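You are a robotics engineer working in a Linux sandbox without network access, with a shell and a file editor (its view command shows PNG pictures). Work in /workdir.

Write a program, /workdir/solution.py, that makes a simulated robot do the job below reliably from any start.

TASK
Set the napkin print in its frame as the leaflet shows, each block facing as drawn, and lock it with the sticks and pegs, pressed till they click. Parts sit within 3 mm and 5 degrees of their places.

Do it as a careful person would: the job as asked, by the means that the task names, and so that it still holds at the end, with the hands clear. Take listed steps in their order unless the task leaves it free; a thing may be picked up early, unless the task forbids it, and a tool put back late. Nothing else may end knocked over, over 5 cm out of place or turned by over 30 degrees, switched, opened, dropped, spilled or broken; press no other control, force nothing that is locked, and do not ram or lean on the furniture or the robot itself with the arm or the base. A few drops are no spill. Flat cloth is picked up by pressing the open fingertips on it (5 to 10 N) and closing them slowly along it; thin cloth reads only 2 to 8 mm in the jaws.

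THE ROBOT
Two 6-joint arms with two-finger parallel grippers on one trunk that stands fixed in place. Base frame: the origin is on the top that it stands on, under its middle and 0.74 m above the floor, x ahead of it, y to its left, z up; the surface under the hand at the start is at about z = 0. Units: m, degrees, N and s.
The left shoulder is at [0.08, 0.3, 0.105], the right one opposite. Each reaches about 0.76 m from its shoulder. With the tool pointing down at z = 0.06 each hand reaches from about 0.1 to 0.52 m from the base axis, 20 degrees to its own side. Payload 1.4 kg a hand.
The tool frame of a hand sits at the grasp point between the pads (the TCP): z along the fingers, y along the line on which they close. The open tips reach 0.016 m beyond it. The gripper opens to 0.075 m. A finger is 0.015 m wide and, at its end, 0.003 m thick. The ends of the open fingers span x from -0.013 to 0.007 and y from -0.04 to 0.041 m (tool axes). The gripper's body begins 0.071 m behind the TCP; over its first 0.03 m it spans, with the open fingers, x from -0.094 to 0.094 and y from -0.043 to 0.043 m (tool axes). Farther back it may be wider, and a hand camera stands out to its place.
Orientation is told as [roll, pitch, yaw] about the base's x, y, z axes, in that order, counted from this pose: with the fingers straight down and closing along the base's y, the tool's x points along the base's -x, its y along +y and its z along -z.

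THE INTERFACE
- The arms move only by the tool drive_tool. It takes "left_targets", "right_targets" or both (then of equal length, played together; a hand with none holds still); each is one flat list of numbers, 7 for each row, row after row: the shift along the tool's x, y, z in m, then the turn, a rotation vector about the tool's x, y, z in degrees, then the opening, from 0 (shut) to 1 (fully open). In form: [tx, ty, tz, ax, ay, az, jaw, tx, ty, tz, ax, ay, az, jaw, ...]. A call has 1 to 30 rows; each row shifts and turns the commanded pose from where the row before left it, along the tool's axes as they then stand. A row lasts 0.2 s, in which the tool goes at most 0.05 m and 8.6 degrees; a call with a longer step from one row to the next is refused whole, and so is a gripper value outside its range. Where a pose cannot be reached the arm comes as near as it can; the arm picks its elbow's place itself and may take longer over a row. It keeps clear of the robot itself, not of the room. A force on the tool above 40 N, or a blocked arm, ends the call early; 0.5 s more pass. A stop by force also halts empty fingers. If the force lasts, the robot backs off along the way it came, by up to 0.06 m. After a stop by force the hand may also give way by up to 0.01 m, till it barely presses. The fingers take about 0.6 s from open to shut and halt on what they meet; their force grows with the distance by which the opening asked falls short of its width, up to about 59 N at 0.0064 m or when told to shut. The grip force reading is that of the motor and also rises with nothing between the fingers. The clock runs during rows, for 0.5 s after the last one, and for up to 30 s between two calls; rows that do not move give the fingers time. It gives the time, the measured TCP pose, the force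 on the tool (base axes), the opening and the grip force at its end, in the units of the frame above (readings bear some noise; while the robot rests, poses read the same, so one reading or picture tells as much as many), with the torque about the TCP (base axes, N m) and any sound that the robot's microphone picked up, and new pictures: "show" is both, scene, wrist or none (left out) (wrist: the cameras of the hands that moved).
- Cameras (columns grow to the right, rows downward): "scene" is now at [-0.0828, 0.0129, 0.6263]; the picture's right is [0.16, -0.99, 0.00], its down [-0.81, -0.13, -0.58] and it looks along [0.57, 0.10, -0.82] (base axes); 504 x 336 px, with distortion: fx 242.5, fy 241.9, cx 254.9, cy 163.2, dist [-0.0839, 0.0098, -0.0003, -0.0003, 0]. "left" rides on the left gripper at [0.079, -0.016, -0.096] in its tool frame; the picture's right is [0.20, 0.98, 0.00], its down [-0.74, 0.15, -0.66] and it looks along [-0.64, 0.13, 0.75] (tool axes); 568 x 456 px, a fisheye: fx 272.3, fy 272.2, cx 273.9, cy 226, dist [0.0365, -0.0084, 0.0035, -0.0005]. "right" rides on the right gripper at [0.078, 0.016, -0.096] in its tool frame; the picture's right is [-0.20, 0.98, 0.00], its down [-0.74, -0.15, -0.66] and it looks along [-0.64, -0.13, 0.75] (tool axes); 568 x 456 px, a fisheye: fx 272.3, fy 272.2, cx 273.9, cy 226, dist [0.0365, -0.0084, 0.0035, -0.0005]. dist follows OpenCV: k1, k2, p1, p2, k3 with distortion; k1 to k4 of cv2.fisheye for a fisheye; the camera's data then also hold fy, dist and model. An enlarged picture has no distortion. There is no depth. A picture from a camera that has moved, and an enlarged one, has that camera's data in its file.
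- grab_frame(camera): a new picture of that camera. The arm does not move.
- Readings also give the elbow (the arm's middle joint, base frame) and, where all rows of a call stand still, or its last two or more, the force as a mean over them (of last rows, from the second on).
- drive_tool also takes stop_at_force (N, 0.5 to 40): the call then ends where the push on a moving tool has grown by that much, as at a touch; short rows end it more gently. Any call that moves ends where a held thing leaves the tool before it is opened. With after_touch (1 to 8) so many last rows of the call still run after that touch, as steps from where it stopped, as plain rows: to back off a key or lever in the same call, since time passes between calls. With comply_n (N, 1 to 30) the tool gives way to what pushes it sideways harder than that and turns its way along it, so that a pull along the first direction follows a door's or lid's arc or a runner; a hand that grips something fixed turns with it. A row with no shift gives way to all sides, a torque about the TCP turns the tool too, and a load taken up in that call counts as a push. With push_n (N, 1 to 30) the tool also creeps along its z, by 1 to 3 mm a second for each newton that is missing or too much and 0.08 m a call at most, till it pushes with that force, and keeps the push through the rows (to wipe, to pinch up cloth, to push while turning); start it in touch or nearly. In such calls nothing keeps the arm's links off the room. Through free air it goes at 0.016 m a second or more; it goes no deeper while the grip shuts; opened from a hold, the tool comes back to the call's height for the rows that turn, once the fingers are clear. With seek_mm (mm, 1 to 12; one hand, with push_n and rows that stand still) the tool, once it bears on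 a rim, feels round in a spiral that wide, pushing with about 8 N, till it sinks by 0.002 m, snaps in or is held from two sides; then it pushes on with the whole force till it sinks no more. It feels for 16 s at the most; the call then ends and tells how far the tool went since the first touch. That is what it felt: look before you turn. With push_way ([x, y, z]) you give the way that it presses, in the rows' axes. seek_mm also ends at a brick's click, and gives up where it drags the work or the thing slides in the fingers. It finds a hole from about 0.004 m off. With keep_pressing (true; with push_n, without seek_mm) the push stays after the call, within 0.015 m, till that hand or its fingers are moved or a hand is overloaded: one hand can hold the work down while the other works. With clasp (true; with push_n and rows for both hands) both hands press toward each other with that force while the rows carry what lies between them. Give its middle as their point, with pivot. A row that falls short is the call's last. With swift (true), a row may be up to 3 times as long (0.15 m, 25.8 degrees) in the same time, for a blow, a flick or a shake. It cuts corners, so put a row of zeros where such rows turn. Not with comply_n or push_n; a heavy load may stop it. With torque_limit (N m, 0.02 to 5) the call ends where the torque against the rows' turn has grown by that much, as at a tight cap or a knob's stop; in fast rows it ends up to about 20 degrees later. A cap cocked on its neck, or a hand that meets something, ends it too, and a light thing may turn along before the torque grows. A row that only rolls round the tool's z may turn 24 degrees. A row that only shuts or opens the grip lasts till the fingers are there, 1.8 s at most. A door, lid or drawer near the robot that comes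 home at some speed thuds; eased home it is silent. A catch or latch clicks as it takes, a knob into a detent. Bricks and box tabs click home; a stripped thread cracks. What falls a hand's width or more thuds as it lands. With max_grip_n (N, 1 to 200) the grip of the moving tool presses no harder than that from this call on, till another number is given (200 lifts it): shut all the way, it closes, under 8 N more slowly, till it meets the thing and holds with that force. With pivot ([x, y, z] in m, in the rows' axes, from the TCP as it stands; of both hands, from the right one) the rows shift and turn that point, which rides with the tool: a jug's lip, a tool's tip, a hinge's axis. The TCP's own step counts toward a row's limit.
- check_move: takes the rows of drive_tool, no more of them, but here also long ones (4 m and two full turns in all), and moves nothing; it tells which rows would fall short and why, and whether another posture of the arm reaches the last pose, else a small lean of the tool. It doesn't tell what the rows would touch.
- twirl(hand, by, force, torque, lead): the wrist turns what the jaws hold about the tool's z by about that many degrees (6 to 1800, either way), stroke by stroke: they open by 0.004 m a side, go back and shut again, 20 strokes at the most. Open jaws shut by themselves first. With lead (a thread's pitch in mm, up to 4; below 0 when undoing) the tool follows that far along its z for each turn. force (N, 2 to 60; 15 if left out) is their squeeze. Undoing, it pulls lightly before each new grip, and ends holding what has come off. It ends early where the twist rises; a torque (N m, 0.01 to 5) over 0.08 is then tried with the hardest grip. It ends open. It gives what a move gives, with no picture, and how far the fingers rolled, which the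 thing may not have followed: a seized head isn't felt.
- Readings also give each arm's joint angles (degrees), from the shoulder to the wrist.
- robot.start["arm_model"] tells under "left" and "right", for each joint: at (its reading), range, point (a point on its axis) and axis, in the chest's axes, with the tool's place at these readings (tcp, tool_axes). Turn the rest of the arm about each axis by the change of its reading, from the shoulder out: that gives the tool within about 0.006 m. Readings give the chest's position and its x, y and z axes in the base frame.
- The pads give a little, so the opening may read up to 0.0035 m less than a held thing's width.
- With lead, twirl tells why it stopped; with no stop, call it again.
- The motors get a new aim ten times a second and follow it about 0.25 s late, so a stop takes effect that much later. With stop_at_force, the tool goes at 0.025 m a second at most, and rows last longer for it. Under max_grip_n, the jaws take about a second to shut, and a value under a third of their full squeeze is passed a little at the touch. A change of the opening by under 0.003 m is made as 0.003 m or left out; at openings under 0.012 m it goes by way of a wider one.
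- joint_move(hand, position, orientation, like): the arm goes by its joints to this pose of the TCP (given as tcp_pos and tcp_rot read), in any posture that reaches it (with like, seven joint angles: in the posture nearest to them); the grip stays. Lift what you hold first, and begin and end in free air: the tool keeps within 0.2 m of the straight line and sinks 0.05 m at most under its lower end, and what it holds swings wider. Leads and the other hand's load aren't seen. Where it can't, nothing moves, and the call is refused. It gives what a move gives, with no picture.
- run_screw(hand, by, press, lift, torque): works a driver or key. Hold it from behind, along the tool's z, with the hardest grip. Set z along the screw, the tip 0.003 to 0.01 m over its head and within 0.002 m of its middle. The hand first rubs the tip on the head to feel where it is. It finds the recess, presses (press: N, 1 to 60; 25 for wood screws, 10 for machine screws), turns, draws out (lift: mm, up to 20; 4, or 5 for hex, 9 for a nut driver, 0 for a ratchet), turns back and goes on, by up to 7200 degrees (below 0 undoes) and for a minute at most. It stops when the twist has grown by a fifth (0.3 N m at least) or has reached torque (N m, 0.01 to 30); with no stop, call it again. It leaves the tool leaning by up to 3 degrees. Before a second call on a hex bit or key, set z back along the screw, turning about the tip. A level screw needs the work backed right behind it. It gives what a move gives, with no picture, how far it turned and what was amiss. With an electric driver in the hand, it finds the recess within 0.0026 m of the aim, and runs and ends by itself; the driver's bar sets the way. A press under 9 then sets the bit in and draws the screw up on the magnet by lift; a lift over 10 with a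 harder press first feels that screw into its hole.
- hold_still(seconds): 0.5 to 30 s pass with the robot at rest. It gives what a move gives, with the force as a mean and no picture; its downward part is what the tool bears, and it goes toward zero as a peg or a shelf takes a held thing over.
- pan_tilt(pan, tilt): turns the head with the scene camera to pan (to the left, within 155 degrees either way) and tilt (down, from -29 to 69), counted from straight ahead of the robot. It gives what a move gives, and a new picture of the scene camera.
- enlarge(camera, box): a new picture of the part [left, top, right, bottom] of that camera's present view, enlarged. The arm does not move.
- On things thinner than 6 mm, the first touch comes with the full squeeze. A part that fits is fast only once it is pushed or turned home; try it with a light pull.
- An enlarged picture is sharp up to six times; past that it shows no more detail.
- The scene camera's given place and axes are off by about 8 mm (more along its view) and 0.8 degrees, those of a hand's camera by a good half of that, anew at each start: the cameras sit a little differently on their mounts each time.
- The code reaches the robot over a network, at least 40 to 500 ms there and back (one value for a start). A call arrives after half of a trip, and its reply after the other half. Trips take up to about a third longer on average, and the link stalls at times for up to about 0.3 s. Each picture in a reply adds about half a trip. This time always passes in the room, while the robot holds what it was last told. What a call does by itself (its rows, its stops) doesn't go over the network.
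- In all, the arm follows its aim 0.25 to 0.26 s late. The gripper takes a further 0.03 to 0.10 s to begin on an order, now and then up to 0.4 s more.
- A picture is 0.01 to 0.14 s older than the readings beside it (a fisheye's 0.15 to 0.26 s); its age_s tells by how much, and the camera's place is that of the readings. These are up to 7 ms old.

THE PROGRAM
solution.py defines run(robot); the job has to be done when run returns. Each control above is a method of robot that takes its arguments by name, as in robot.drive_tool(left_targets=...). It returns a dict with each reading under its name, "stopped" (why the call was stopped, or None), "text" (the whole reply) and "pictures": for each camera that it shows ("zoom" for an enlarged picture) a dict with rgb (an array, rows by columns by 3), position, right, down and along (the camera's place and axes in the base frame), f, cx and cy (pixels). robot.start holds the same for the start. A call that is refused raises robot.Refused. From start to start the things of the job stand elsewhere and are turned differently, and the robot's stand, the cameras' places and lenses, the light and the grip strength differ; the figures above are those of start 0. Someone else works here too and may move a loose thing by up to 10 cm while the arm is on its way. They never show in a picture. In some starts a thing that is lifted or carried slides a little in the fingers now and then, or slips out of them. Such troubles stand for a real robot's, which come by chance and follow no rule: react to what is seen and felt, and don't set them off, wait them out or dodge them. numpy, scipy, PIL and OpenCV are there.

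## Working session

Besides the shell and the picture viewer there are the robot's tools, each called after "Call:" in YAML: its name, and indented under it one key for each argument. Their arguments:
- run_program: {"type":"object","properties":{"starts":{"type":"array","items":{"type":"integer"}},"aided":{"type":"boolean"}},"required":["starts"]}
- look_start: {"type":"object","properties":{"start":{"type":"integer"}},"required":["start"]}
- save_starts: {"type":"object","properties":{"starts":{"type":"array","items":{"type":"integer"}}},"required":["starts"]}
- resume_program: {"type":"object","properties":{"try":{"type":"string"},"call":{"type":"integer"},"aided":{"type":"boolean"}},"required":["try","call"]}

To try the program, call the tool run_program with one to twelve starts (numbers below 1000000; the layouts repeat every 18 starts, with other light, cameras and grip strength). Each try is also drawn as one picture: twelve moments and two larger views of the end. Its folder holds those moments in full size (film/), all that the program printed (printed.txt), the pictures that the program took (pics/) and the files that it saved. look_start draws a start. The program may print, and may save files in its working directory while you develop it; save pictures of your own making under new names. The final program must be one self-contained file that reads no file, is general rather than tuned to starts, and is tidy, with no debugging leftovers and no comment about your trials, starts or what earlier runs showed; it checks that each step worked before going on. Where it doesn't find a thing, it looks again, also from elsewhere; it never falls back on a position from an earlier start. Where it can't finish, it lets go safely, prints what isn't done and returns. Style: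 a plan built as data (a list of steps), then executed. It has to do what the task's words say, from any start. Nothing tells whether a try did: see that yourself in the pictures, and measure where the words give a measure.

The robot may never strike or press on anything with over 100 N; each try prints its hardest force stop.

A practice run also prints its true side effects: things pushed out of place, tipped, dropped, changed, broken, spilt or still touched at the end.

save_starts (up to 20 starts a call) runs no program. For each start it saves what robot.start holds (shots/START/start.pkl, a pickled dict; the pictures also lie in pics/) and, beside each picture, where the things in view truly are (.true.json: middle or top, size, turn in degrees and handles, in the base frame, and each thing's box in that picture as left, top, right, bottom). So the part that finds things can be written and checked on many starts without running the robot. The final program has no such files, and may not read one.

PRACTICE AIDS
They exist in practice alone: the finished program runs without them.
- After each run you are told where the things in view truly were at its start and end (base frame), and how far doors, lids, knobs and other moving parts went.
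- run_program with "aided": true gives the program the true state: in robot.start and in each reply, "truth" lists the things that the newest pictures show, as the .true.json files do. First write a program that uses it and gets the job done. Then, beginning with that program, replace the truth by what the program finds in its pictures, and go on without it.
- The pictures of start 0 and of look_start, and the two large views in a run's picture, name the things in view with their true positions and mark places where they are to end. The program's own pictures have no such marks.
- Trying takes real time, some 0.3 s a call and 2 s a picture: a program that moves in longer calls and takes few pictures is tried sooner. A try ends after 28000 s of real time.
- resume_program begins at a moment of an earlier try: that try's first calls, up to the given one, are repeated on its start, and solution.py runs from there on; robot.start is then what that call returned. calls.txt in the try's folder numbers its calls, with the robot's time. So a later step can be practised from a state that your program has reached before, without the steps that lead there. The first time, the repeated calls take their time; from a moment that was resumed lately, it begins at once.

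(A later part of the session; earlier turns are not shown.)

```bash
cd /workdir; cat dev/k_geom.py dev/k_kin.py dev/k_hand.py
```

```text
import collections
import contextlib
import copy
import functools
import itertools
import math
from dataclasses import dataclass, field

import cv2
import numpy as np
from scipy.spatial import ConvexHull
from scipy.spatial.transform import Rotation

# Lengths are in millimetres and angles in degrees; poses are 4 x 4 matrices.
X, Y, Z = np.eye(3)
DOWN = np.diag([-1.0, 1.0, -1.0])


def unit(v):
    v = np.asarray(v, float)
    return v / (np.linalg.norm(v, axis=-1, keepdims=True) + 1e-12)


def turn(vector):
    vector = np.asarray(vector, float)
    return Rotation.from_rotvec(vector.reshape(-1, 3), degrees=True).as_matrix().reshape(*vector.shape, 3)


def turn_of(matrix):
    return Rotation.from_matrix(matrix[..., :3, :3]).as_rotvec(degrees=True)


def pose(at=(0, 0, 0), axes=None):
    result = np.eye(4)
    result[:3, 3] = at
    if axes is not None:
        result[:3, :3] = axes[:3, :3]
    return result


def inv(T):
    return np.linalg.inv(T)


def carry(T, points):
    """Points moved by a pose, or by each of a stack of poses."""
    shift = T[:3, 3] if T.ndim == 2 else T[..., None, :3, 3]
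    return np.asarray(points, float) @ np.swapaxes(T[..., :3, :3], -1, -2) + shift


def shifted(T, by):
    return pose(T[:3, 3] + by, T)


def turned(T, vector, about=None):
    about = T[:3, 3] if about is None else about
    R = turn(vector)
    return pose(about + R @ (T[:3, 3] - about), R @ T[:3, :3])


def angle(a, b):
    return math.degrees(math.acos(np.clip(unit(a) @ unit(b), -1, 1)))


def swing(a, b):
    """The least turn that takes direction a to direction b."""
    return unit(np.cross(a, b)) * angle(a, b)


def nearest_axis(v):
    index = np.abs(v).argmax()
    return np.eye(3)[index] * np.sign(v[index])


def nearest_like(T, reference):
    """The axes that lie along those of `reference` and are nearest to those of T."""
    return reference[:3, :3] @ np.round(reference[:3, :3].T @ T[:3, :3])


def apart(A, B):
    return np.linalg.norm(A[:3, 3] - B[:3, 3]), np.linalg.norm(turn_of(A[:3, :3] @ B[:3, :3].T))


def wrap(degrees):
    return (degrees + 180) % 360 - 180


def heading(v):
    return math.degrees(math.atan2(v[1], v[0]))


def between(A, B, millimetres, degrees):
    """Poses on the straight way from A to B, in steps no longer than given."""
    distance, rotation = apart(A, B)
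    count = max(1, math.ceil(max(distance / millimetres, rotation / degrees)))
    shift, vector = B[:3, 3] - A[:3, 3], turn_of(B[:3, :3] @ A[:3, :3].T)
    return [pose(A[:3, 3] + shift * share, turn(vector * share) @ A[:3, :3]) for share in np.arange(1, count + 1) / count]


class Linkage:
    """Kinematics of one arm: a turning base, three hinges in a plane and a two-axis wrist."""

    MASSES = np.array([0, 1.3, 1.0, 0.45, 0, 0.7])

    def __init__(self, model, chest):
        self.used = used = [i for i, (low, high) in enumerate(model["range"]) if high > low]
        self.at = np.array(model["at"])[used]
        self.low, self.high = np.array(model["range"], float)[used].T
        self.points = (np.array(model["point"])[used] + chest) * 1000
        self.axes = unit(np.array(model["axis"])[used])
        axes = Rotation.from_matrix(np.array(model["tool_axes"]).T).as_matrix()
        self.tool = pose((np.array(model["tcp"]) + chest) * 1000, axes)
        self.base = self.points[0] * [1, 1, 0]
        lines = np.column_stack([self.axes[4], -self.axes[5]])
        along = np.linalg.lstsq(lines, self.points[5] - self.points[4], rcond=None)[0]
        wrist = self.points[4] + along[0] * self.axes[4]
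        self.wrist = carry(inv(self.tool), wrist)
        self.plane = heading(np.cross(self.axes[1], Z))
        flat = turn(-self.plane * Z)
        joints = (np.vstack([self.points[1:4], wrist]) - self.base) @ flat.T
        joints = joints[:, 0] + 1j * joints[:, 2]
        self.shoulder, self.links = joints[0], np.diff(joints)
        self.wrist_at = self._wrist_angles(flat @ axes)
        self.signs = np.sign([self.axes[0] @ Z, self.axes[4] @ X, self.axes[5] @ Z])
        self.middles = (self.points + np.vstack([self.points[1:], self.tool[:3, 3]])) / 2

    @staticmethod
    def _wrist_angles(R):
        R = R @ DOWN
        return np.degrees(np.stack([np.arctan2(R[..., 0, 2], R[..., 2, 2]), -np.arcsin(np.clip(R[..., 1, 2], -1, 1)),
                                    np.arctan2(R[..., 1, 0], R[..., 1, 1])], -1))

    def frames(self, joints):
        """How each link has moved from the model's posture."""
        result, T = [], np.eye(4)
        for point, R in zip(self.points, turn(self.axes * (joints - self.at)[:, None])):
            T = T @ pose(point - R @ point, R)
            result.append(T)
        return np.array(result)

    def forward(self, joints):
        return self.frames(joints)[-1] @ self.tool

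    def hinges(self, joints):
        """A point on each joint's axis, and the axis."""
        frames = self.frames(joints)
        return carry(frames, self.points[:, None])[:, 0], (frames[:, :3, :3] @ self.axes[..., None])[..., 0]

    def loads(self, joints):
        """The torque that the arm's weight puts on each joint, in N m."""
        points, axes = self.hinges(joints)
        middles = carry(self.frames(joints), self.middles[:, None])[:, 0]
        levers = np.einsum("jik,jk->ji", middles - points[:, None], np.cross(axes, Z))
        return np.triu(levers) @ self.MASSES / 100

    def inverse(self, T):
        """The joint angles for a tool pose or a stack of them; not a number out of reach."""
        wrist = T[..., :3, :3] @ self.wrist + T[..., :3, 3] - self.base
        plane = np.degrees(np.arctan2(wrist[..., 1], wrist[..., 0]))
        angles = self._wrist_angles(turn(-plane[..., None] * Z) @ T[..., :3, :3]) - self.wrist_at
        pitch, lean, roll = np.moveaxis(angles, -1, 0)
        end = np.hypot(wrist[..., 0], wrist[..., 1]) + 1j * wrist[..., 2] - self.links[2] * np.exp(-1j * np.radians(pitch))
        span = end - self.shoulder
        upper, fore = np.abs(self.links[:2])
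        cosine = (abs(span) ** 2 + upper ** 2 - fore ** 2) / (2 * upper * abs(span))
        first = upper * np.exp(1j * (np.angle(span) + np.arccos(np.clip(cosine, -1, 1))))
        a, b = -np.degrees(np.angle([first / self.links[0], (span - first) / self.links[1]]))
        change = [self.signs[0] * (plane - self.plane), a, b - a, pitch - b, self.signs[1] * lean, self.signs[2] * roll]
        return np.where(np.abs(cosine)[..., None] < 1, wrap(self.at + np.stack(change, -1)), np.nan)


class Trouble(Exception):
    """A step did not go as planned."""


class Defeat(Exception):
    """The job cannot be finished."""


# A finger's cross sections from its tip back: z, the x of its slanted edge, and its inner and outer y.
FINGER = ((17, -6, 0, 2.8), (-11, -31, 1, 7.7), (-49, -96, 2, 22), (-71, -96, 2, 8))
FINGER_FRONT, TIP, WIDE_OPEN = 6.5, 17.0, 75.0
HAND_BODY = [box((-94, -43, -150), (6, 43, -71)), box((-100, -56, -230), (12, 56, -150)), box((6, -40, -130), (95, 40, -88))]
BODY_CORNERS = np.vstack([solid.corners for solid in HAND_BODY])


@functools.cache
def finger_solids(opening):
    return [Solid([(x, side * (opening / 2 + y), z) for z, back, *ys in pair for x in (back, FINGER_FRONT) for y in ys])
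            for side in (1, -1) for pair in zip(FINGER, FINGER[1:])]


@functools.cache
def gripper_points(opening):
    """Points all over the gripper, to test it for room."""
    points = []
    for z in (TIP, 13, 8, 3, -3, -11, -20, -30, -40, -49, -60):
        back, *ys = (np.interp(-z, [-row[0] for row in FINGER], [row[i] for row in FINGER]) for i in (1, 2, 3))
        xs = np.linspace(back, FINGER_FRONT, min(6, math.ceil((FINGER_FRONT - back) / 6) + 1))
        points += [(x, side * (opening / 2 + y), z) for x in xs for y in ys for side in (1, -1)]
    for solid in HAND_BODY:
        grid = np.linspace(solid.corners.min(0), solid.corners.max(0), 4).T
        points += [p for p in itertools.product(*grid) if solid.distance(np.array(p)) > -1]
    return np.array(points)


def finger_outline(opening):
    rows = []
    for out in (Y, -Y):
        def line(start, end, side, facing, weight, count):
            a, b = (np.array([x, out[1] * (opening / 2 + y), z]) for x, y, z in (start, end))
            rows.append(edge(a, b, side, facing, BRIGHTER, weight, np.linalg.norm(b - a) / count))

        line((6.5, -0.1, 14), (6.5, 2.1, -35), -out, [out], 1, 16)
        line((5.6, 3.2, 14), (5.6, 7.6, -10.8), out, [-out], 1, 8)
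        line((5.6, 7.6, -10.8), (5.8, 21.8, -45), out, [-out], 1, 8)
        line((-8.3, -0.1, 14), (-34, 1.15, -14), -out, [-out], 1, 8)
        line((4.5, -0.1, 16), (-5.3, -0.1, 16), -out, [-out], 0.7, 8)
        line((5.9, 0.6, 16), (5.9, 2.2, 16), Z, (), 3, 3)
    return Shape(rows, finger_solids(opening)[:1])


class Calibration:
    """Where an arm's tool truly is for given joint readings, as a Kalman filter.

    The unknowns, six of each: the joints' offsets, their sag under load, their play, and the pose of the arm's base.
    """

    PLAY = np.array([0.25, 0.12, 0.12, 0.15, 0.2, 0.25])

    def __init__(self, linkage):
        self.linkage, self.state = linkage, np.zeros(24)
        self.cover = np.diag(np.concatenate([[3.0] * 6, [0.3] * 6, self.PLAY, [10.0, 10.0, 5.0], [1.0] * 3]) ** 2)

    def base(self):
        return nudged(pose(self.linkage.base), self.state[18:]) @ pose(-self.linkage.base)

    def true_joints(self, joints):
        offset, sag, play = self.state[:18].reshape(3, 6)
        return joints + offset + sag * self.linkage.loads(joints) + play

    def tool(self, joints):
        return self.base() @ self.linkage.forward(self.true_joints(joints))

    def joints_for(self, T, near):
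        """The readings that put the tool at T; they are exact for postures like `near`."""
        return self.linkage.inverse(inv(self.base()) @ T) - (self.true_joints(near) - near)

    def limits(self):
        """The least and the greatest readings that the joints reach; their stops are met at the true angles."""
        offset = self.state[:6]
        return self.linkage.low - np.minimum(offset, 0), self.linkage.high - np.maximum(offset, 0)

    def margin(self, joints):
        """How far the nearest joint is from its limit."""
        low, high = self.limits()
        return np.nan_to_num(np.minimum(joints - low, high - joints).min(-1), nan=-90.0)

    def slopes(self, joints):
        points, axes = self.linkage.hinges(self.true_joints(joints))
        base, tip = self.base(), self.tool(joints)[:3, 3]
        points, axes = carry(base, np.vstack([points, [self.linkage.base] * 3])), np.vstack([axes @ base[:3, :3].T, X, Y, Z])
        turns = np.column_stack([np.radians(np.cross(axes, tip - points)), axes]).T
        own = turns[:, :6]
        return np.column_stack([own, own * self.linkage.loads(joints), own, np.eye(6)[:, :3], turns[:, 6:]])

    def moved(self, travel):
        kept = np.ones(24)
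        kept[12:18] = np.exp(-np.abs(travel) / 3 - 0.05)
        self.state *= kept
        self.cover *= np.outer(kept, kept)
        self.cover[12:18, 12:18] += np.diag(self.PLAY ** 2 * (1 - kept[12:18] ** 2))

    def doubt(self, joints):
        """The covariance of the tool's pose as one picture would tell it."""
        slopes = self.slopes(joints)
        return slopes @ self.cover @ slopes.T + inv(spread(0.15, 0.08))

    def learn(self, joints, seen, information):
        """Takes in the tool's pose as seen; `information` is what the picture added to `doubt`."""
        before = self.state.copy()
        for _ in range(3):
            slopes, doubt = self.slopes(joints), self.doubt(joints)
            gain = self.cover @ slopes.T @ inv(doubt)
            self.state = before + gain @ (difference(seen, self.tool(joints)) + slopes @ (self.state - before))
        self.cover -= gain @ (doubt - inv(inv(doubt) + information)) @ gain.T
        self.cover = (self.cover + self.cover.T) / 2


class Hand:
    """One arm with its gripper and camera. It is told true poses, and corrects for its errors and its friction."""

    STICTION = np.array([0.17, 0.33, 0.28, 0.25, 0.2, 0.25])
    TREMOR = np.outer([0.8, -0.68, 0.56, -0.44, 0.32, -0.2, 0.1, 0], [0.55, 1, 1, 1, 0.7, 0.8])
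    STIFFNESS = np.array([1.4, 1.4, 1.4, 0.18, 0.18, 0.18])

    def __init__(self, robot, side):
        self.robot, self.side = robot, side
        self.linkage = Linkage(robot.start["arm_model"][side], np.array(robot.start["chest position"]))
        self.calibration = Calibration(self.linkage)
        self.joints, self.heard = self.linkage.at, ""
        self.note(robot.start)
        self.mount = inv(self.linkage.forward(self.joints)) @ View(robot.start["pictures"][side]).pose
        self.jaw, self.held, self.grip, self.taken_at = WIDE_OPEN, None, None, None
        self.shunned = []
        self.forget_aim()

    def note(self, reply):
        axes = Rotation.from_euler("xyz", reply[f"{self.side}_tcp_rot"], degrees=True).as_matrix() @ DOWN
        joints = self.linkage.inverse(pose(np.array(reply[f"{self.side}_tcp_pos"]) * 1000, axes))
        if np.isnan(joints).any():
            joints = np.array(reply[f"{self.side}_joint angles"])[self.linkage.used]
        self.calibration.moved(joints - self.joints)
        self.joints, self.width = joints, reply[f"{self.side}_width"] * 1000
        self.force = np.array(reply.get(f"{self.side}_mean force", reply[f"{self.side}_force"]))
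        self.reply = reply
        self.heard += str(reply.get("heard", ""))

    def forget_aim(self):
        self.wanted, self.lead = self.joints, np.zeros(6)
        self.aim = self.linkage.forward(self.joints)

    @property
    def tool(self):
        return self.calibration.tool(self.joints)

    @property
    def goal(self):
        """Where the tool was last told to be."""
        return self.calibration.tool(self.wanted)

    def height_over(self, T):
        """How far the held part is above a pose."""
        return (self.tool @ self.grip - T)[2, 3]

    def posture(self, T):
        """The joint readings for a pose; the tool points farther outward where the reach asks for it."""
        outward = np.cross(unit((T[:3, 3] - self.linkage.base) * [1, 1, 0]), Z)
        low, high = self.calibration.limits()
        for lean in range(90):
            leaning = turned(T, lean * outward)
            joints = self.calibration.joints_for(leaning, self.joints)
            if joints[3] < high[3] - 2:
                joints = self.calibration.joints_for(leaning, joints)
                return np.clip(joints, low + 1.5, high - 1.5)
        raise Trouble("a pose is out of reach")

    def targets(self, postures):
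        poses = [self.aim, *map(self.linkage.forward, postures)]
        steps = [inv(A) @ B for A, B in zip(poses, poses[1:])]
        return {f"{self.side}_targets": [float(v) for T in steps for v in (*T[:3, 3] / 1000, *turn_of(T), self.jaw / WIDE_OPEN)]}

    def shun(self, T, cost):
        """Makes the planning avoid postures like the one for T."""
        self.shunned.append((self.posture(T), cost))

    def gets_to(self, T):
        """Asks the robot whether the arm can work at a pose without meeting the robot itself; if not, the pose is shunned."""
        postures = [self.posture(P) for P in (shifted(T, 45 * Z), T @ pose(-50 * Z), T)]
        stops = [self.wanted, self.tucked(self.wanted), self.tucked(postures[0]), *postures]
        way = [joints for a, b in zip(stops, stops[1:]) for joints in np.linspace(a, b, 5)[1:]]
        way += [self.posture(shifted(T, 10 * aside)) for aside in (X, Y, -X, -Y)]
        with contextlib.suppress(self.robot.Refused):
            if "would meet" in self.robot.check_move(**self.targets(way))["text"]:
                self.shun(T, np.inf)
                return False
        return True

    def drive(self, aims, **options):
        fell_short = False
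        for first in range(0, len(aims), 30):
            batch = aims[first:first + 30]
            self.note(self.robot.drive_tool(**self.targets(batch), **options))
            self.aim = self.linkage.forward(batch[-1])
            fell_short |= "out of reach" in self.reply["text"]
            if self.reply["stopped"]:
                self.forget_aim()
                raise Trouble(f"the {self.side} arm was stopped: {self.reply['stopped']}")
        if fell_short:
            self.anchor()

    def play(self, postures, tremble=False, **options):
        """Moves through postures, one a row.

        Each aim leads its posture by the joints' friction. A fading tremor at the end shakes that friction out.
        """
        aims = []
        for joints in postures:
            self.lead = np.clip(self.lead + 4 * (joints - self.wanted), -self.STICTION, self.STICTION)
            self.wanted = joints
            aims.append(joints + self.lead)
        if tremble:
            aims, self.lead = aims + list(self.wanted + self.TREMOR), np.zeros(6)
        self.drive(aims, **options)

    def anchor(self):
        """Commands the present posture outright, so that the rows, which are only steps, count from a known pose."""
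        T, like = self.linkage.forward(self.wanted), np.array(self.reply[f"{self.side}_joint angles"])
        like[self.linkage.used] = self.wanted
        orientation = Rotation.from_matrix(T[:3, :3] @ DOWN).as_euler("xyz", degrees=True)
        self.note(self.robot.joint_move(hand=self.side, position=(T[:3, 3] / 1000).tolist(), orientation=orientation.tolist(), like=like.tolist()))
        self.aim, self.lead = T, np.zeros(6)

    def swing_to(self, start, end, millimetres=30.0):
        """Postures on the way from one to another by the joints."""
        poses = [self.linkage.forward(start + (end - start) * share) for share in np.linspace(0, 1, 9)]
        distance, rotation = np.max([apart(A, B) for A, B in zip(poses, poses[1:])], 0) * 8
        count = max(1, math.ceil(max(distance / millimetres, rotation / 6.5)))
        return list(np.linspace(start, end, count + 1)[1:])

    def way(self, start, end, millimetres):
        """Postures on the straight line from one pose to another."""
        postures = [self.posture(start)]
        for T in between(start, end, 0.95 * millimetres, 6):
            postures += self.swing_to(postures[-1], self.posture(T), millimetres)
        return postures[1:]

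    def tucked(self, joints):
        """A posture with the same heading and roll in which the arm is drawn in and the hand is high."""
        home = self.posture(pose(self.linkage.base + (190, 0, 130), DOWN))
        return np.array([joints[0], *home[1:5], joints[5]])

    def move(self, *poses, step=12.0, **options):
        poses = [self.goal, *poses]
        self.play([joints for A, B in zip(poses, poses[1:]) for joints in self.way(A, B, step)], **options)

    def settle(self, T):
        """Brings the tool to T in free air, by what the joints read."""
        self.move(T, step=8, tremble=True)
        for within in (1.0, 1.2, 1.4, 1.6, 1.9, 2.2, 2.6, 3.0, 3.5):
            off = max(apart(self.tool, self.goal))
            if off < within:
                return
            if off > 11:
                break
            self.lead = self.lead + 0.4 * (self.wanted - self.joints)
            self.lead /= max(1, np.abs(self.lead).max() / 1.2)
            self.drive(list(self.wanted + self.lead + self.TREMOR))
        raise Trouble(f"something is in the way of the {self.side} hand")

    def bear(self, force, posture=None, tremble=False):
        """Presses with a force at the fingertips: the joints' aims go as far beyond a posture as their softness asks."""
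        posture = self.wanted if posture is None else posture
        points, axes = self.linkage.hinges(posture)
        levers = carry(self.linkage.forward(posture), TIP * Z) - points
        aim = posture + np.cross(axes, levers) @ force / 1000 / self.STIFFNESS
        self.play(self.swing_to(self.wanted, aim, 4) + [aim] * 3, tremble)

    def press(self, T):
        """Presses straight down from the pose T, harder and harder, eases off, and tells whether something has clicked."""
        def upright():
            return self.posture(shifted(T, (self.tool - T)[2, 3] * Z))

        drift = np.zeros(6)
        for force in (10, 15, 20, 24, 28, 32):
            if "snap" not in self.heard:
                self.bear(-force * Z, upright() - drift)
                drift += 0.5 * (self.joints - upright())
        self.bear(0 * Z, upright())
        return "snap" in self.heard

    def open(self, millimetres, **options):
        self.jaw = float(np.clip(millimetres, 0, WIDE_OPEN))
        self.play([self.wanted], **options)

    def picture(self, box=None):
        if box is None:
            return View(self.robot.grab_frame(camera=self.side)["pictures"][self.side])
        return View(self.robot.enlarge(camera=self.side, box=[round(v) for v in box])["pictures"]["zoom"])

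    def fingers(self):
        return [solid.moved(self.tool) for solid in finger_solids(round(self.width))]
```

```bash
cd /workdir; cat dev/k_world.py dev/k_plan.py dev/k_steps.py
```

```text
SEEN = 0.52


@dataclass(eq=False)
class Part:
    """A block, stick or peg; `step` is set once it is in the frame.

    `variants` holds the turns that leave a block's outline as it is, each with the evidence that its ink lies so.
    """
    kind: str
    pose: np.ndarray
    step: "Step" = None
    variants: list = None
    looks: int = 0
    pushes: int = 0
    locked: bool = False

    @property
    def shape(self):
        return SHAPES[self.kind]

    @property
    def ink_known(self):
        return all(R[2, 2] > 0.5 or score < -8 for R, score in self.variants or ())

    def solids(self):
        return [solid.moved(self.pose) for solid in self.shape.solids]


@dataclass
class Glance:
    """A picture with the true pose of its camera."""
    view: View
    camera: np.ndarray
    hand: Hand = None
    match: float = 0.0
    blinds: list = ()


class World:
    """What is known of the board and the things on it."""

    def __init__(self, board):
        self.board, self.frame = board, board @ FRAME_ON_BOARD
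        self.parts, self.robot, self.leaflet, self.head = [], ROBOT_STAND, None, None
        self.tops = [box((-300, -900, -30), (900, 900, 0))] + [solid.moved(T) for shape, T in self.landmarks() for solid in shape.solids]

    def landmarks(self):
        return [(BOARD, self.board), (FRAME, self.frame)]

    def furniture(self):
        return [self.leaflet, DRESS_FORM.moved(self.board)]

    def obstacles(self, but=None):
        return self.tops + self.robot + self.furniture() + self.part_solids(but)

    def part_solids(self, but=None):
        return [solid for part in self.parts if part is not but for solid in part.solids()]

    def part_for(self, step):
        return next((part for part in self.parts if part.step is step), None)

    def missing(self):
        return collections.Counter(step.kind for step in PLAN) - collections.Counter(part.kind for part in self.parts)

    def within_bounds(self, points):
        """Whether points of the table's plane lie where a part may be."""
        x, y, _ = np.moveaxis(carry(inv(self.board), points), -1, 0)
        result = (points[..., 0] > 50) & (np.abs(y) < BOARD_HALF[1] + 160) & (x < BOARD_HALF[0] + np.where(y > 235, 30, 110))
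        for solid in [*self.robot, self.leaflet]:
            result[result] = solid.distance(points[result] + Z) > 0
        return result

    def dropped(self, part, T, way):
        """T moved along a downward direction to the lowest place at which the part is not sunk into anything."""
        shifts = np.outer(np.arange(30, -36, -0.75), way / -way[2])
        room = clearance(carry(T, part.shape.skin) + shifts[:, None], self.tops + self.part_solids(part), 1.0)
        T = shifted(T, shifts[np.argmax(room > -1.5)])
        return shifted(T, 1.2 * way / way[2])

    def in_frame(self, point):
        return bool(np.all(np.abs(carry(inv(self.frame), point)[:2]) < FRAME_INNER))

    def ground(self, point):
        """The height of the top under a point."""
        on_board = carry(inv(self.board), point)[:2]
        if self.in_frame(point):
            return BOARD_TOP + FLOOR
        if np.all((on_board > RACK_LOW[:2]) & (on_board < RACK_HIGH[:2])):
            return RACK_HIGH[2]
        return BOARD_TOP if np.all(np.abs(on_board) < BOARD_HALF) else 0.0

    def rested(self, kind, T):
        """The nearest pose in which a part lies plainly on the top under it."""
        if kind == "peg":
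            return pose((*T[:2, 3], self.ground(T[:3, 3])), turn(heading(T[:3, 2]) * Z)) @ PEG_LYING
        face = nearest_axis(T[2, :3])
        height = self.ground(T[:3, 3]) + abs(SHAPES[kind].half @ face)
        return pose((*T[:2, 3], height), turn(swing(T[:3, :3] @ face, Z)) @ T[:3, :3])

    def screens(self, glance, but=(), landmarks=True):
        """The solids, in a camera's axes, that may hide something from it."""
        hand, back = glance.hand, inv(glance.camera)
        if hand and hand.held:
            hand.held.pose = glance.camera @ inv(hand.mount) @ hand.grip
        result = [(solid.moved(back), 0.5) for part in self.parts if part not in but for solid in part.solids()]
        if landmarks:
            result += [(solid.moved(back @ T), -0.5) for shape, T in self.landmarks() for solid in shape.solids]
        if hand:
            result += [(solid.moved(inv(hand.mount)), 0.8) for solid in finger_solids(round(hand.width))]
        return result + [(solid.moved(back), 0.8) for solid in glance.blinds]

    def glance(self, hand):
        """Takes a picture with a hand's camera and corrects the arm by the board and the frame in it."""
        glance = Glance(hand.picture(), hand.tool @ hand.mount, hand)
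        view, tool, screens = glance.view, hand.tool, self.screens(glance, landmarks=False)
        origin = pose(tool[:3, 3])
        group = Group([(shape, inv(origin) @ T) for shape, T in self.landmarks()])
        expected = inv(glance.camera) @ origin
        axes = np.kron(np.eye(2), glance.camera[:3, :3])
        doubt = hand.calibration.doubt(hand.joints)
        prior = axes.T @ inv(doubt) @ axes
        found = fit(view, group, expected, prior, screens, (8, 4, 3))
        if found.match < 0.55 or np.trace(doubt[:3, :3]) > 25:
            start = slide_to_edges(view, group, expected, screens, 51)
            found = max(found, fit(view, group, start, prior, screens, (12, 8, 5, 3), expected), key=lambda s: s.match)
        if found.match > 0.45:
            seen = origin @ inv(found.pose) @ inv(hand.mount)
            hand.calibration.learn(hand.joints, seen, axes @ found.information @ axes.T)
            glance.camera, glance.match = hand.tool @ hand.mount, found.match
        return glance

    def locate(self, glance, part, T, millimetres, degrees, reaches=(10, 5, 3), axes=np.eye(3), anchor=None):
        """Fits a part in a picture, starting from the pose T, which may be off by so much along and about `axes`."""
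        back = inv(glance.camera)
        found = fit(glance.view, part.shape, back @ T, spread(millimetres, degrees, back[:3, :3] @ axes),
                    self.screens(glance, [part]), reaches, None if anchor is None else back @ anchor)
        found.pose = glance.camera @ found.pose
        return found

    def levelled(self, glance, part, found):
        """A sighting, or in its stead one of the part lying plainly on a top where that is as likely."""
        found.pose = tidied(part.kind, found.pose)
        flat = self.rested(part.kind, found.pose)
        under_middle = min(self.ground(flat[:3, 3] + 5 * way) for way in (X, -X, Y, -Y))
        even = under_middle >= max(map(self.ground, carry(flat, part.shape.corners * 1.1)))
        if angle(flat[2, :3], found.pose[2, :3]) < 12:
            flat = self.dropped(part, pose(found.pose[:3, 3], flat), found.pose[:3, 3] - glance.camera[:3, 3])
            if abs(self.rested(part.kind, flat)[2, 3] - flat[2, 3]) < 1.5:
                resting = self.locate(glance, part, self.rested(part.kind, flat), (4, 4, 0.3), (0.2, 0.2, 6), (4, 3))
                if resting.match > found.match - (0.15 if even else 0.05):
                    return Sighting(tidied(part.kind, resting.pose), max(resting.match, found.match), resting.count)
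        if even and part.kind != "peg":
            found.match -= 0.1
        return found

    def size_up(self, glance, part, T):
        """Fits a part of which only a rough pose is known, and sets it on what lies under it."""
        sight = T[:3, 3] - glance.camera[:3, 3]
        found = self.locate(glance, part, self.dropped(part, T, sight), (8, 8, 2), 8, (6, 4, 3))
        found = self.locate(glance, part, self.dropped(part, tidied(part.kind, found.pose), sight), (8, 8, 0.5), 8, (3,))
        return self.levelled(glance, part, found)

    def still_there(self, glance, part):
        """Whether a part shows where it was; one that is in the frame is followed if it has been shifted a little."""
        def sighting(shift):
            return self.locate(glance, part, shifted(part.pose, shift), (2, 2, 0.5), (1, 1, 3), (4, 3))

        found = sighting(0 * X)
        if found.match > 0.62 and max(apart(found.pose, part.pose)) < 4:
            return True
        if part.step is None:
            return False
        if part.kind == "peg":
            head = glance.view.pixels(carry(inv(glance.camera) @ part.pose, part.shape.paint[part.shape.paint[:, 2] > 10]))
            return part.locked or glance.view.sample(head, np.float32(Search(glance).colours(self.board)["gold"])).mean() > 0.4
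        shifts = [self.frame[:3, :2] @ (x, y) for x, y in itertools.product((-12, -8, -4, 0, 4), repeat=2)]
        best = max(map(sighting, shifts), key=lambda other: other.match)
        if best.match > max(0.6, found.match + 0.1):
            part.pose, part.pushes = best.pose, 0
        return best.match > 0.45

    def examine(self, glance, part):
        """Looks for a part at and around its last known pose; returns how well it was seen."""
        found = self.levelled(glance, part, self.locate(glance, part, part.pose, (3, 3, 1.5), (3, 3, 5)))
        if found.match < 0.72:
            search = Search(glance)
            rows, columns = np.indices(glance.view.valid.shape)
            near = np.linalg.norm(search.at_height(np.dstack([columns, rows]), part.pose[2, 3]) - part.pose[:3, 3], axis=-1) < 16
            lift = (self.ground(part.pose[:3, 3]) - BOARD_TOP) * Z
            for T in search.peaks(part.shape, [[shifted(T, lift) for T in poses] for poses in lying_poses(part.kind)], near, 6):
                other = self.size_up(glance, part, T)
                if other.evidence > found.evidence + 4 and other.match > found.match + 0.04:
                    found, part.variants = other, None
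        if found.match > SEEN:
            part.pose = found.pose
            self.orient(glance, part)
        return found.match

    def orient(self, glance, part):
        """Weighs anew on which face of a block the ink is, and how it is turned there."""
        if not isinstance(part.shape, Block):
            return
        half = part.shape.half
        variants = part.variants or [(R, 0) for R in Rotation.create_group("O").as_matrix() if np.allclose(np.abs(R) @ half, half, atol=1)]
        sightings = [self.locate(glance, part, part.pose @ pose(axes=R), (1, 1, 0.3), 1, (3,)) for R, _ in variants]
        scores = np.array([max(score, -16) + found.evidence for (_, score), found in zip(variants, sightings)])
        leanings = [2 * (np.trace(R) > 2) - 5 * (found.pose[2, 2] < -0.7) for (R, _), found in zip(variants, sightings)]
        best = np.argmax(scores + leanings)
        if np.trace(variants[best][0]) < 2:
            part.pose = sightings[best].pose
        part.variants = [(variants[best][0].T @ R, score - scores[best]) for (R, _), score in zip(variants, scores)]


def face_up(face):
    return turn(180 * X if face[2] < -0.9 else swing(face, Z))


def tidied(kind, T):
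    """Of the poses in which a part looks the same, the one by which it is known."""
    if kind == "peg":
        return pose(T[:3, 3], turn(heading(T[:3, 2]) * Z) @ turn(angle(T[:3, 2], Z) * Y))
    if "stick" in kind and T[2, 2] < -0.7:
        return T @ pose(axes=turn(180 * X))
    return T


def find_fingers(hand):
    """Measures where a hand's camera sits, from its open fingers in its picture."""
    nominal, outline = inv(hand.mount), finger_outline(round(hand.width))
    whole = hand.picture()
    start = pose(slide_to_edges(whole, outline, nominal, reach=18, spins=(0,))[:3, 3], nominal)
    middle = whole.pixels(carry(nominal, (0, 0, -4)))
    found = fit(hand.picture([*middle - 105, *middle + 105]), outline, start, spread(4, 0.4), (), (12, 8, 5, 3), nominal)
    return Sighting(inv(found.pose), found.match)


def room_for(tools, openings, solids):
    points = np.array([gripper_points(round(opening)) for opening in openings])
    return clearance(points @ tools[:, :3, :3].transpose(0, 2, 1) + tools[:, None, :3, 3], solids)


def reach_cost(world, hand, tools, rise=18):
    """What it costs a hand to take these poses, coming from above; infinite where it cannot."""
    stack = np.array([tools, tools])
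    stack[1, ..., 2, 3] += rise
    joints = hand.calibration.joints_for(stack, hand.linkage.at)
    margin = hand.calibration.margin(joints).min(0)
    cost = 0.5 * (np.degrees(np.arccos(np.clip(-tools[:, 2, 2], -1, 1))) / 30) ** 2 + 0.04 * np.maximum(12 - margin, 0)
    body = carry(tools, BODY_CORNERS)[..., :2]
    for axis, room in ((hand.linkage.base[:2], 100), (0, 70)):
        cost += 0.05 * np.maximum(room - np.linalg.norm(body - axis, axis=-1).min(1), 0)
    for posture, extra in hand.shunned:
        cost[np.abs(joints[0] - posture).max(1) < 12] += extra
    wrists = tools[:, :3, :3] @ hand.linkage.wrist + tools[:, :3, 3]
    housings = wrists + 41 * unit((wrists - hand.linkage.base) * [1, 1, 0])
    room = np.min([solid.distance(housings) for solid in world.furniture()], 0)
    return np.where((margin > 3) & (room > 70), cost, np.inf)


@functools.cache
def grasps_of(kind):
    """The ways to hold a part: tool poses in its axes, the widths between the pads, and what each costs."""
    shape, found = SHAPES[kind], []
    if kind == "peg":
        holds = [(turn(roll * Z) @ Y, Z, z * Z, width, cost + abs(roll) / 80) for roll in (0, -25, 25) for z, width, cost in ((16, 20.6, 0), (1, 11.8, 0.6))]
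        depths = [(4, 0), (1.5, 0.4)]
    else:
        middles = [(0, 0)] + [(way * (shape.half[0] - 13), 1) for way in (1, -1) if shape.half[0] > 30]
        holds = [(face, np.roll(face, 1), x * X, 2 * shape.half @ face, cost) for face in (X, Y, Z) if shape.half @ face < 30
                 for x, cost in middles if x * face[0] == 0]
        depths = [(4.5, 0), (2, 0.1), (0, 0.2), (-2, 0.5)]
    for (face, first, middle, width, cost), sign, lean in itertools.product(holds, (1, -1), range(0, 360, 15)):
        approach = turn(face * lean) @ first
        axes = np.column_stack([np.cross(sign * face, approach), sign * face, approach])
        for depth, shallow in depths:
            grasp = pose(middle + (depth - TIP) * approach, axes)
            if clearance(carry(grasp, gripper_points(round(width + 2)))[None], shape.solids)[0] > 0:
                found.append((grasp, width, cost + shallow))
    return [np.array(column) for column in zip(*found)]


@dataclass
class Drop:
    """Where a part is let go, and where it then rests; `rest` is None at the part's final place."""
    release: np.ndarray
    rest: int = None
    cost: float = 0.0


@dataclass
class Hop:
    """One carry of a part by one hand."""
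    hand: Hand
    grasp: np.ndarray
    width: float
    release: np.ndarray
    rest: np.ndarray
    cost: float


class Route:
    """Finds the cheapest chain of carries that brings a part to its place, by way of free spots on the board."""

    CARRY, PICK_GAP, RELEASE_GAP = 2.0, 11.0, 4.0

    def __init__(self, world, hands, part, goals):
        self.world, self.hands, self.part = world, hands, part
        self.grasps, self.widths, self.costs = grasps_of(part.kind)
        self.solids = world.obstacles(but=part)
        self.rests, self.drops = [part.pose], list(goals)

    def first_hop(self):
        hop = self.search()
        if hop is None or hop.cost > 2 * self.CARRY + 1:
            self.add_stages()
            hop = self.search()
        return hop

    def add_stages(self):
        shape, present = self.part.shape, self.part.pose[2, :3]
        others = [solid for solid in self.solids if solid.corners[:, 2].max() > BOARD_TOP + 1]
        outline = np.linspace(shape.corners, shape.corners * [-1, 1, 1], 9).reshape(-1, 3)
        for lying, tilts in resting_ways(self.part.kind, present):
            spots = self.edge_spots() if tilts and shape.half[0] > 30 else self.free_spots(others)
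            rests = [self.world.board @ pose((x, y, BOARD_TOP), turn(yaw * Z)) @ lying for x, y, yaw in spots]
            for rest, room in zip(rests, clearance(carry(np.array(rests), outline), others)):
                if room >= 12:
                    self.rests.append(rest)
                    for tilt in [0 * X] + tilts:
                        release = rest @ pose(axes=turn(tilt))
                        release = shifted(release, (BOARD_TOP - carry(release, shape.corners)[:, 2].min()) * Z)
                        self.drops.append(Drop(release, len(self.rests) - 1, np.linalg.norm(tilt) / 50))

    def free_spots(self, others):
        """Places on the felt, well apart and near the middle between the arms, each with many headings."""
        grid = np.array(list(itertools.product(range(-105, 106, 15), range(-360, 361, 15), [BOARD_TOP + 5])))
        at, reach = carry(self.world.board, grid), min(self.part.shape.half[0], 15)
        room = clearance(at[:, None], others, 70.0) - reach
        spots = []
        for index in np.argsort(np.abs(at[:, 1]) + 0.5 * np.abs(at[:, 0] - 260) - 2 * room):
            if room[index] > 20 and all(math.dist(grid[index], spot) > 65 for spot in spots):
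                spots.append(grid[index])
        return [(x, y, yaw) for x, y, _ in spots[:9] for yaw in range(0, 360, 30)]

    def edge_spots(self):
        """Places where a long part's end juts out over the board's edge, so that a finger fits under it."""
        x, y = BOARD_HALF + 29 - self.part.shape.half[0]
        return ([(-x, along, yaw) for along in range(-360, 361, 30) for yaw in (0, 180)]
                + [(along, side * y, yaw) for along in range(-120, 121, 30) for side in (1, -1) for yaw in (90, -90)])

    def rough_costs(self, poses):
        """For each hand, grasp and pose of the part: the cost as far as the reach and the table decide it."""
        tools = np.array(poses) @ self.grasps[:, None]
        result = np.full((len(self.hands), *tools.shape[:2]), np.inf)
        fair = tools[..., 2, 2] < -0.25
        fair[fair] = carry(tools[fair], BODY_CORNERS)[..., 2].min(1) > 1
        for costs, hand in zip(result, self.hands):
            costs[fair] = reach_cost(self.world, hand, tools[fair])
        return result

    def refine(self, costs, place, gap):
        """Adds to the costs of holding the part at one pose what the lack of room there costs.

        A peg at its hole also has to stay in the scene camera's sight.
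        """
        open_to = np.flatnonzero(np.isfinite(costs).any(0))
        tools = place @ self.grasps[open_to]
        room = room_for(tools, self.widths[open_to] + gap, self.solids)
        costs[:, open_to] += np.where(room > 0.9, 0.15 * np.maximum(3.5 - room, 0), np.inf)
        if self.part.kind == "peg" and place[2, 2] > 0.99:
            line = carry(place, -16 * Z) + np.outer(np.arange(10, 300, 8), unit((self.world.head - place)[:3, 3]))
            costs[:, open_to] += 2.5 * (clearance(carry(inv(tools), line), finger_solids(20) + HAND_BODY) < 2)

    def search(self):
        take, leave = self.rough_costs(self.rests), self.rough_costs([drop.release for drop in self.drops])
        take += self.costs[:, None] + self.CARRY
        leads_to = np.array([-1 if drop.rest is None else drop.rest for drop in self.drops])
        extra, refined = np.array([drop.cost for drop in self.drops]), set()
        while True:
            to_go, choices = np.full(len(self.rests), np.inf), []
            for _ in range(3):
                after = leave + (extra + np.append(to_go, 0)[leads_to])
                total = (take + after.min(-1)[..., None]).reshape(-1, len(self.rests))
                to_go = total.min(0)
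                choices.insert(0, (total.argmin(0), after.argmin(-1).ravel()))
            if not np.isfinite(to_go[0]):
                return None
            rest, hops, known = 0, [], len(refined)
            for holds, drops in choices:
                drop = drops[holds[rest]]
                hops.append((*divmod(holds[rest], len(self.grasps)), self.drops[drop]))
                for key, costs, place, gap in ((("take", rest), take[..., rest], self.rests[rest], self.PICK_GAP),
                                               (("leave", drop), leave[..., drop], self.drops[drop].release, self.RELEASE_GAP)):
                    if key not in refined and np.isfinite(costs).any():
                        refined.add(key)
                        self.refine(costs, place, gap)
                if (rest := leads_to[drop]) < 0:
                    break
            if len(refined) == known:
                hand, grasp, drop = hops[0]
                return Hop(self.hands[hand], self.grasps[grasp], self.widths[grasp], drop.release,
                           None if drop.rest is None else self.rests[drop.rest], to_go[0])


def resting_ways(kind, up):
    """How a part may be laid down on the way: its poses on a top, each with the tilts from which it falls into it."""
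    if kind == "peg":
        return [(PEG_LYING, [])]
    half, top = SHAPES[kind].half, nearest_axis(up)
    ways = [(top, [])]
    if top[2] < 1:
        tilts = [way * 20 * axis for way in (1, -1) for axis in ((X,) if half[0] > 30 else (X, Y))]
        ways += [(face, tilts) for face in ([Z, -Z] if "stick" in kind else [Z] if top[2] == 0 else [Y, -Y])]
    return [(pose(abs(half @ face) * Z, face_up(face)), tilts) for face, tilts in ways]


@dataclass(frozen=True)
class Step:
    """One part's place in the frame's axes."""
    name: str
    kind: str
    x: float
    y: float
    yaw: float = 0.0

    @property
    def pose(self):
        height = 16.5 if self.kind == "peg" else SHAPES[self.kind].half[2]
        return pose((self.x, self.y, FLOOR + height), turn(self.yaw * Z))

    def likenesses(self):
        """The turns of the part that make no difference."""
        return [np.eye(3), *turn(180 * np.eye(3))] if "stick" in self.kind else [np.eye(3)]


# The leaflet, row by row from the far side; the print is packed into the frame's far left corner.
PLAN = [
    Step("far left corner", "corner", 49.5, 73.5, -90),
    Step("far border", "long border", 49.5, 13.5, -90),
    Step("far right corner", "corner", 49.5, -46.5, 180),
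    Step("left border", "short border", 13.5, 73.5, 0),
    Step("flower", "flower", 13.5, 13.5, -90),
    Step("right border", "short border", 13.5, -46.5, 180),
    Step("near left corner", "corner", -22.5, 73.5, 0),
    Step("near border", "long border", -22.5, 13.5, 90),
    Step("near right corner", "corner", -22.5, -46.5, 90),
    Step("short stick", "short stick", 13.5, -63.5, 0),
    Step("long stick", "long stick", -39.5, 0, 90),
    Step("near peg", "peg", *HOLES[0, :2]),
    Step("right peg", "peg", *HOLES[1, :2]),
]
```

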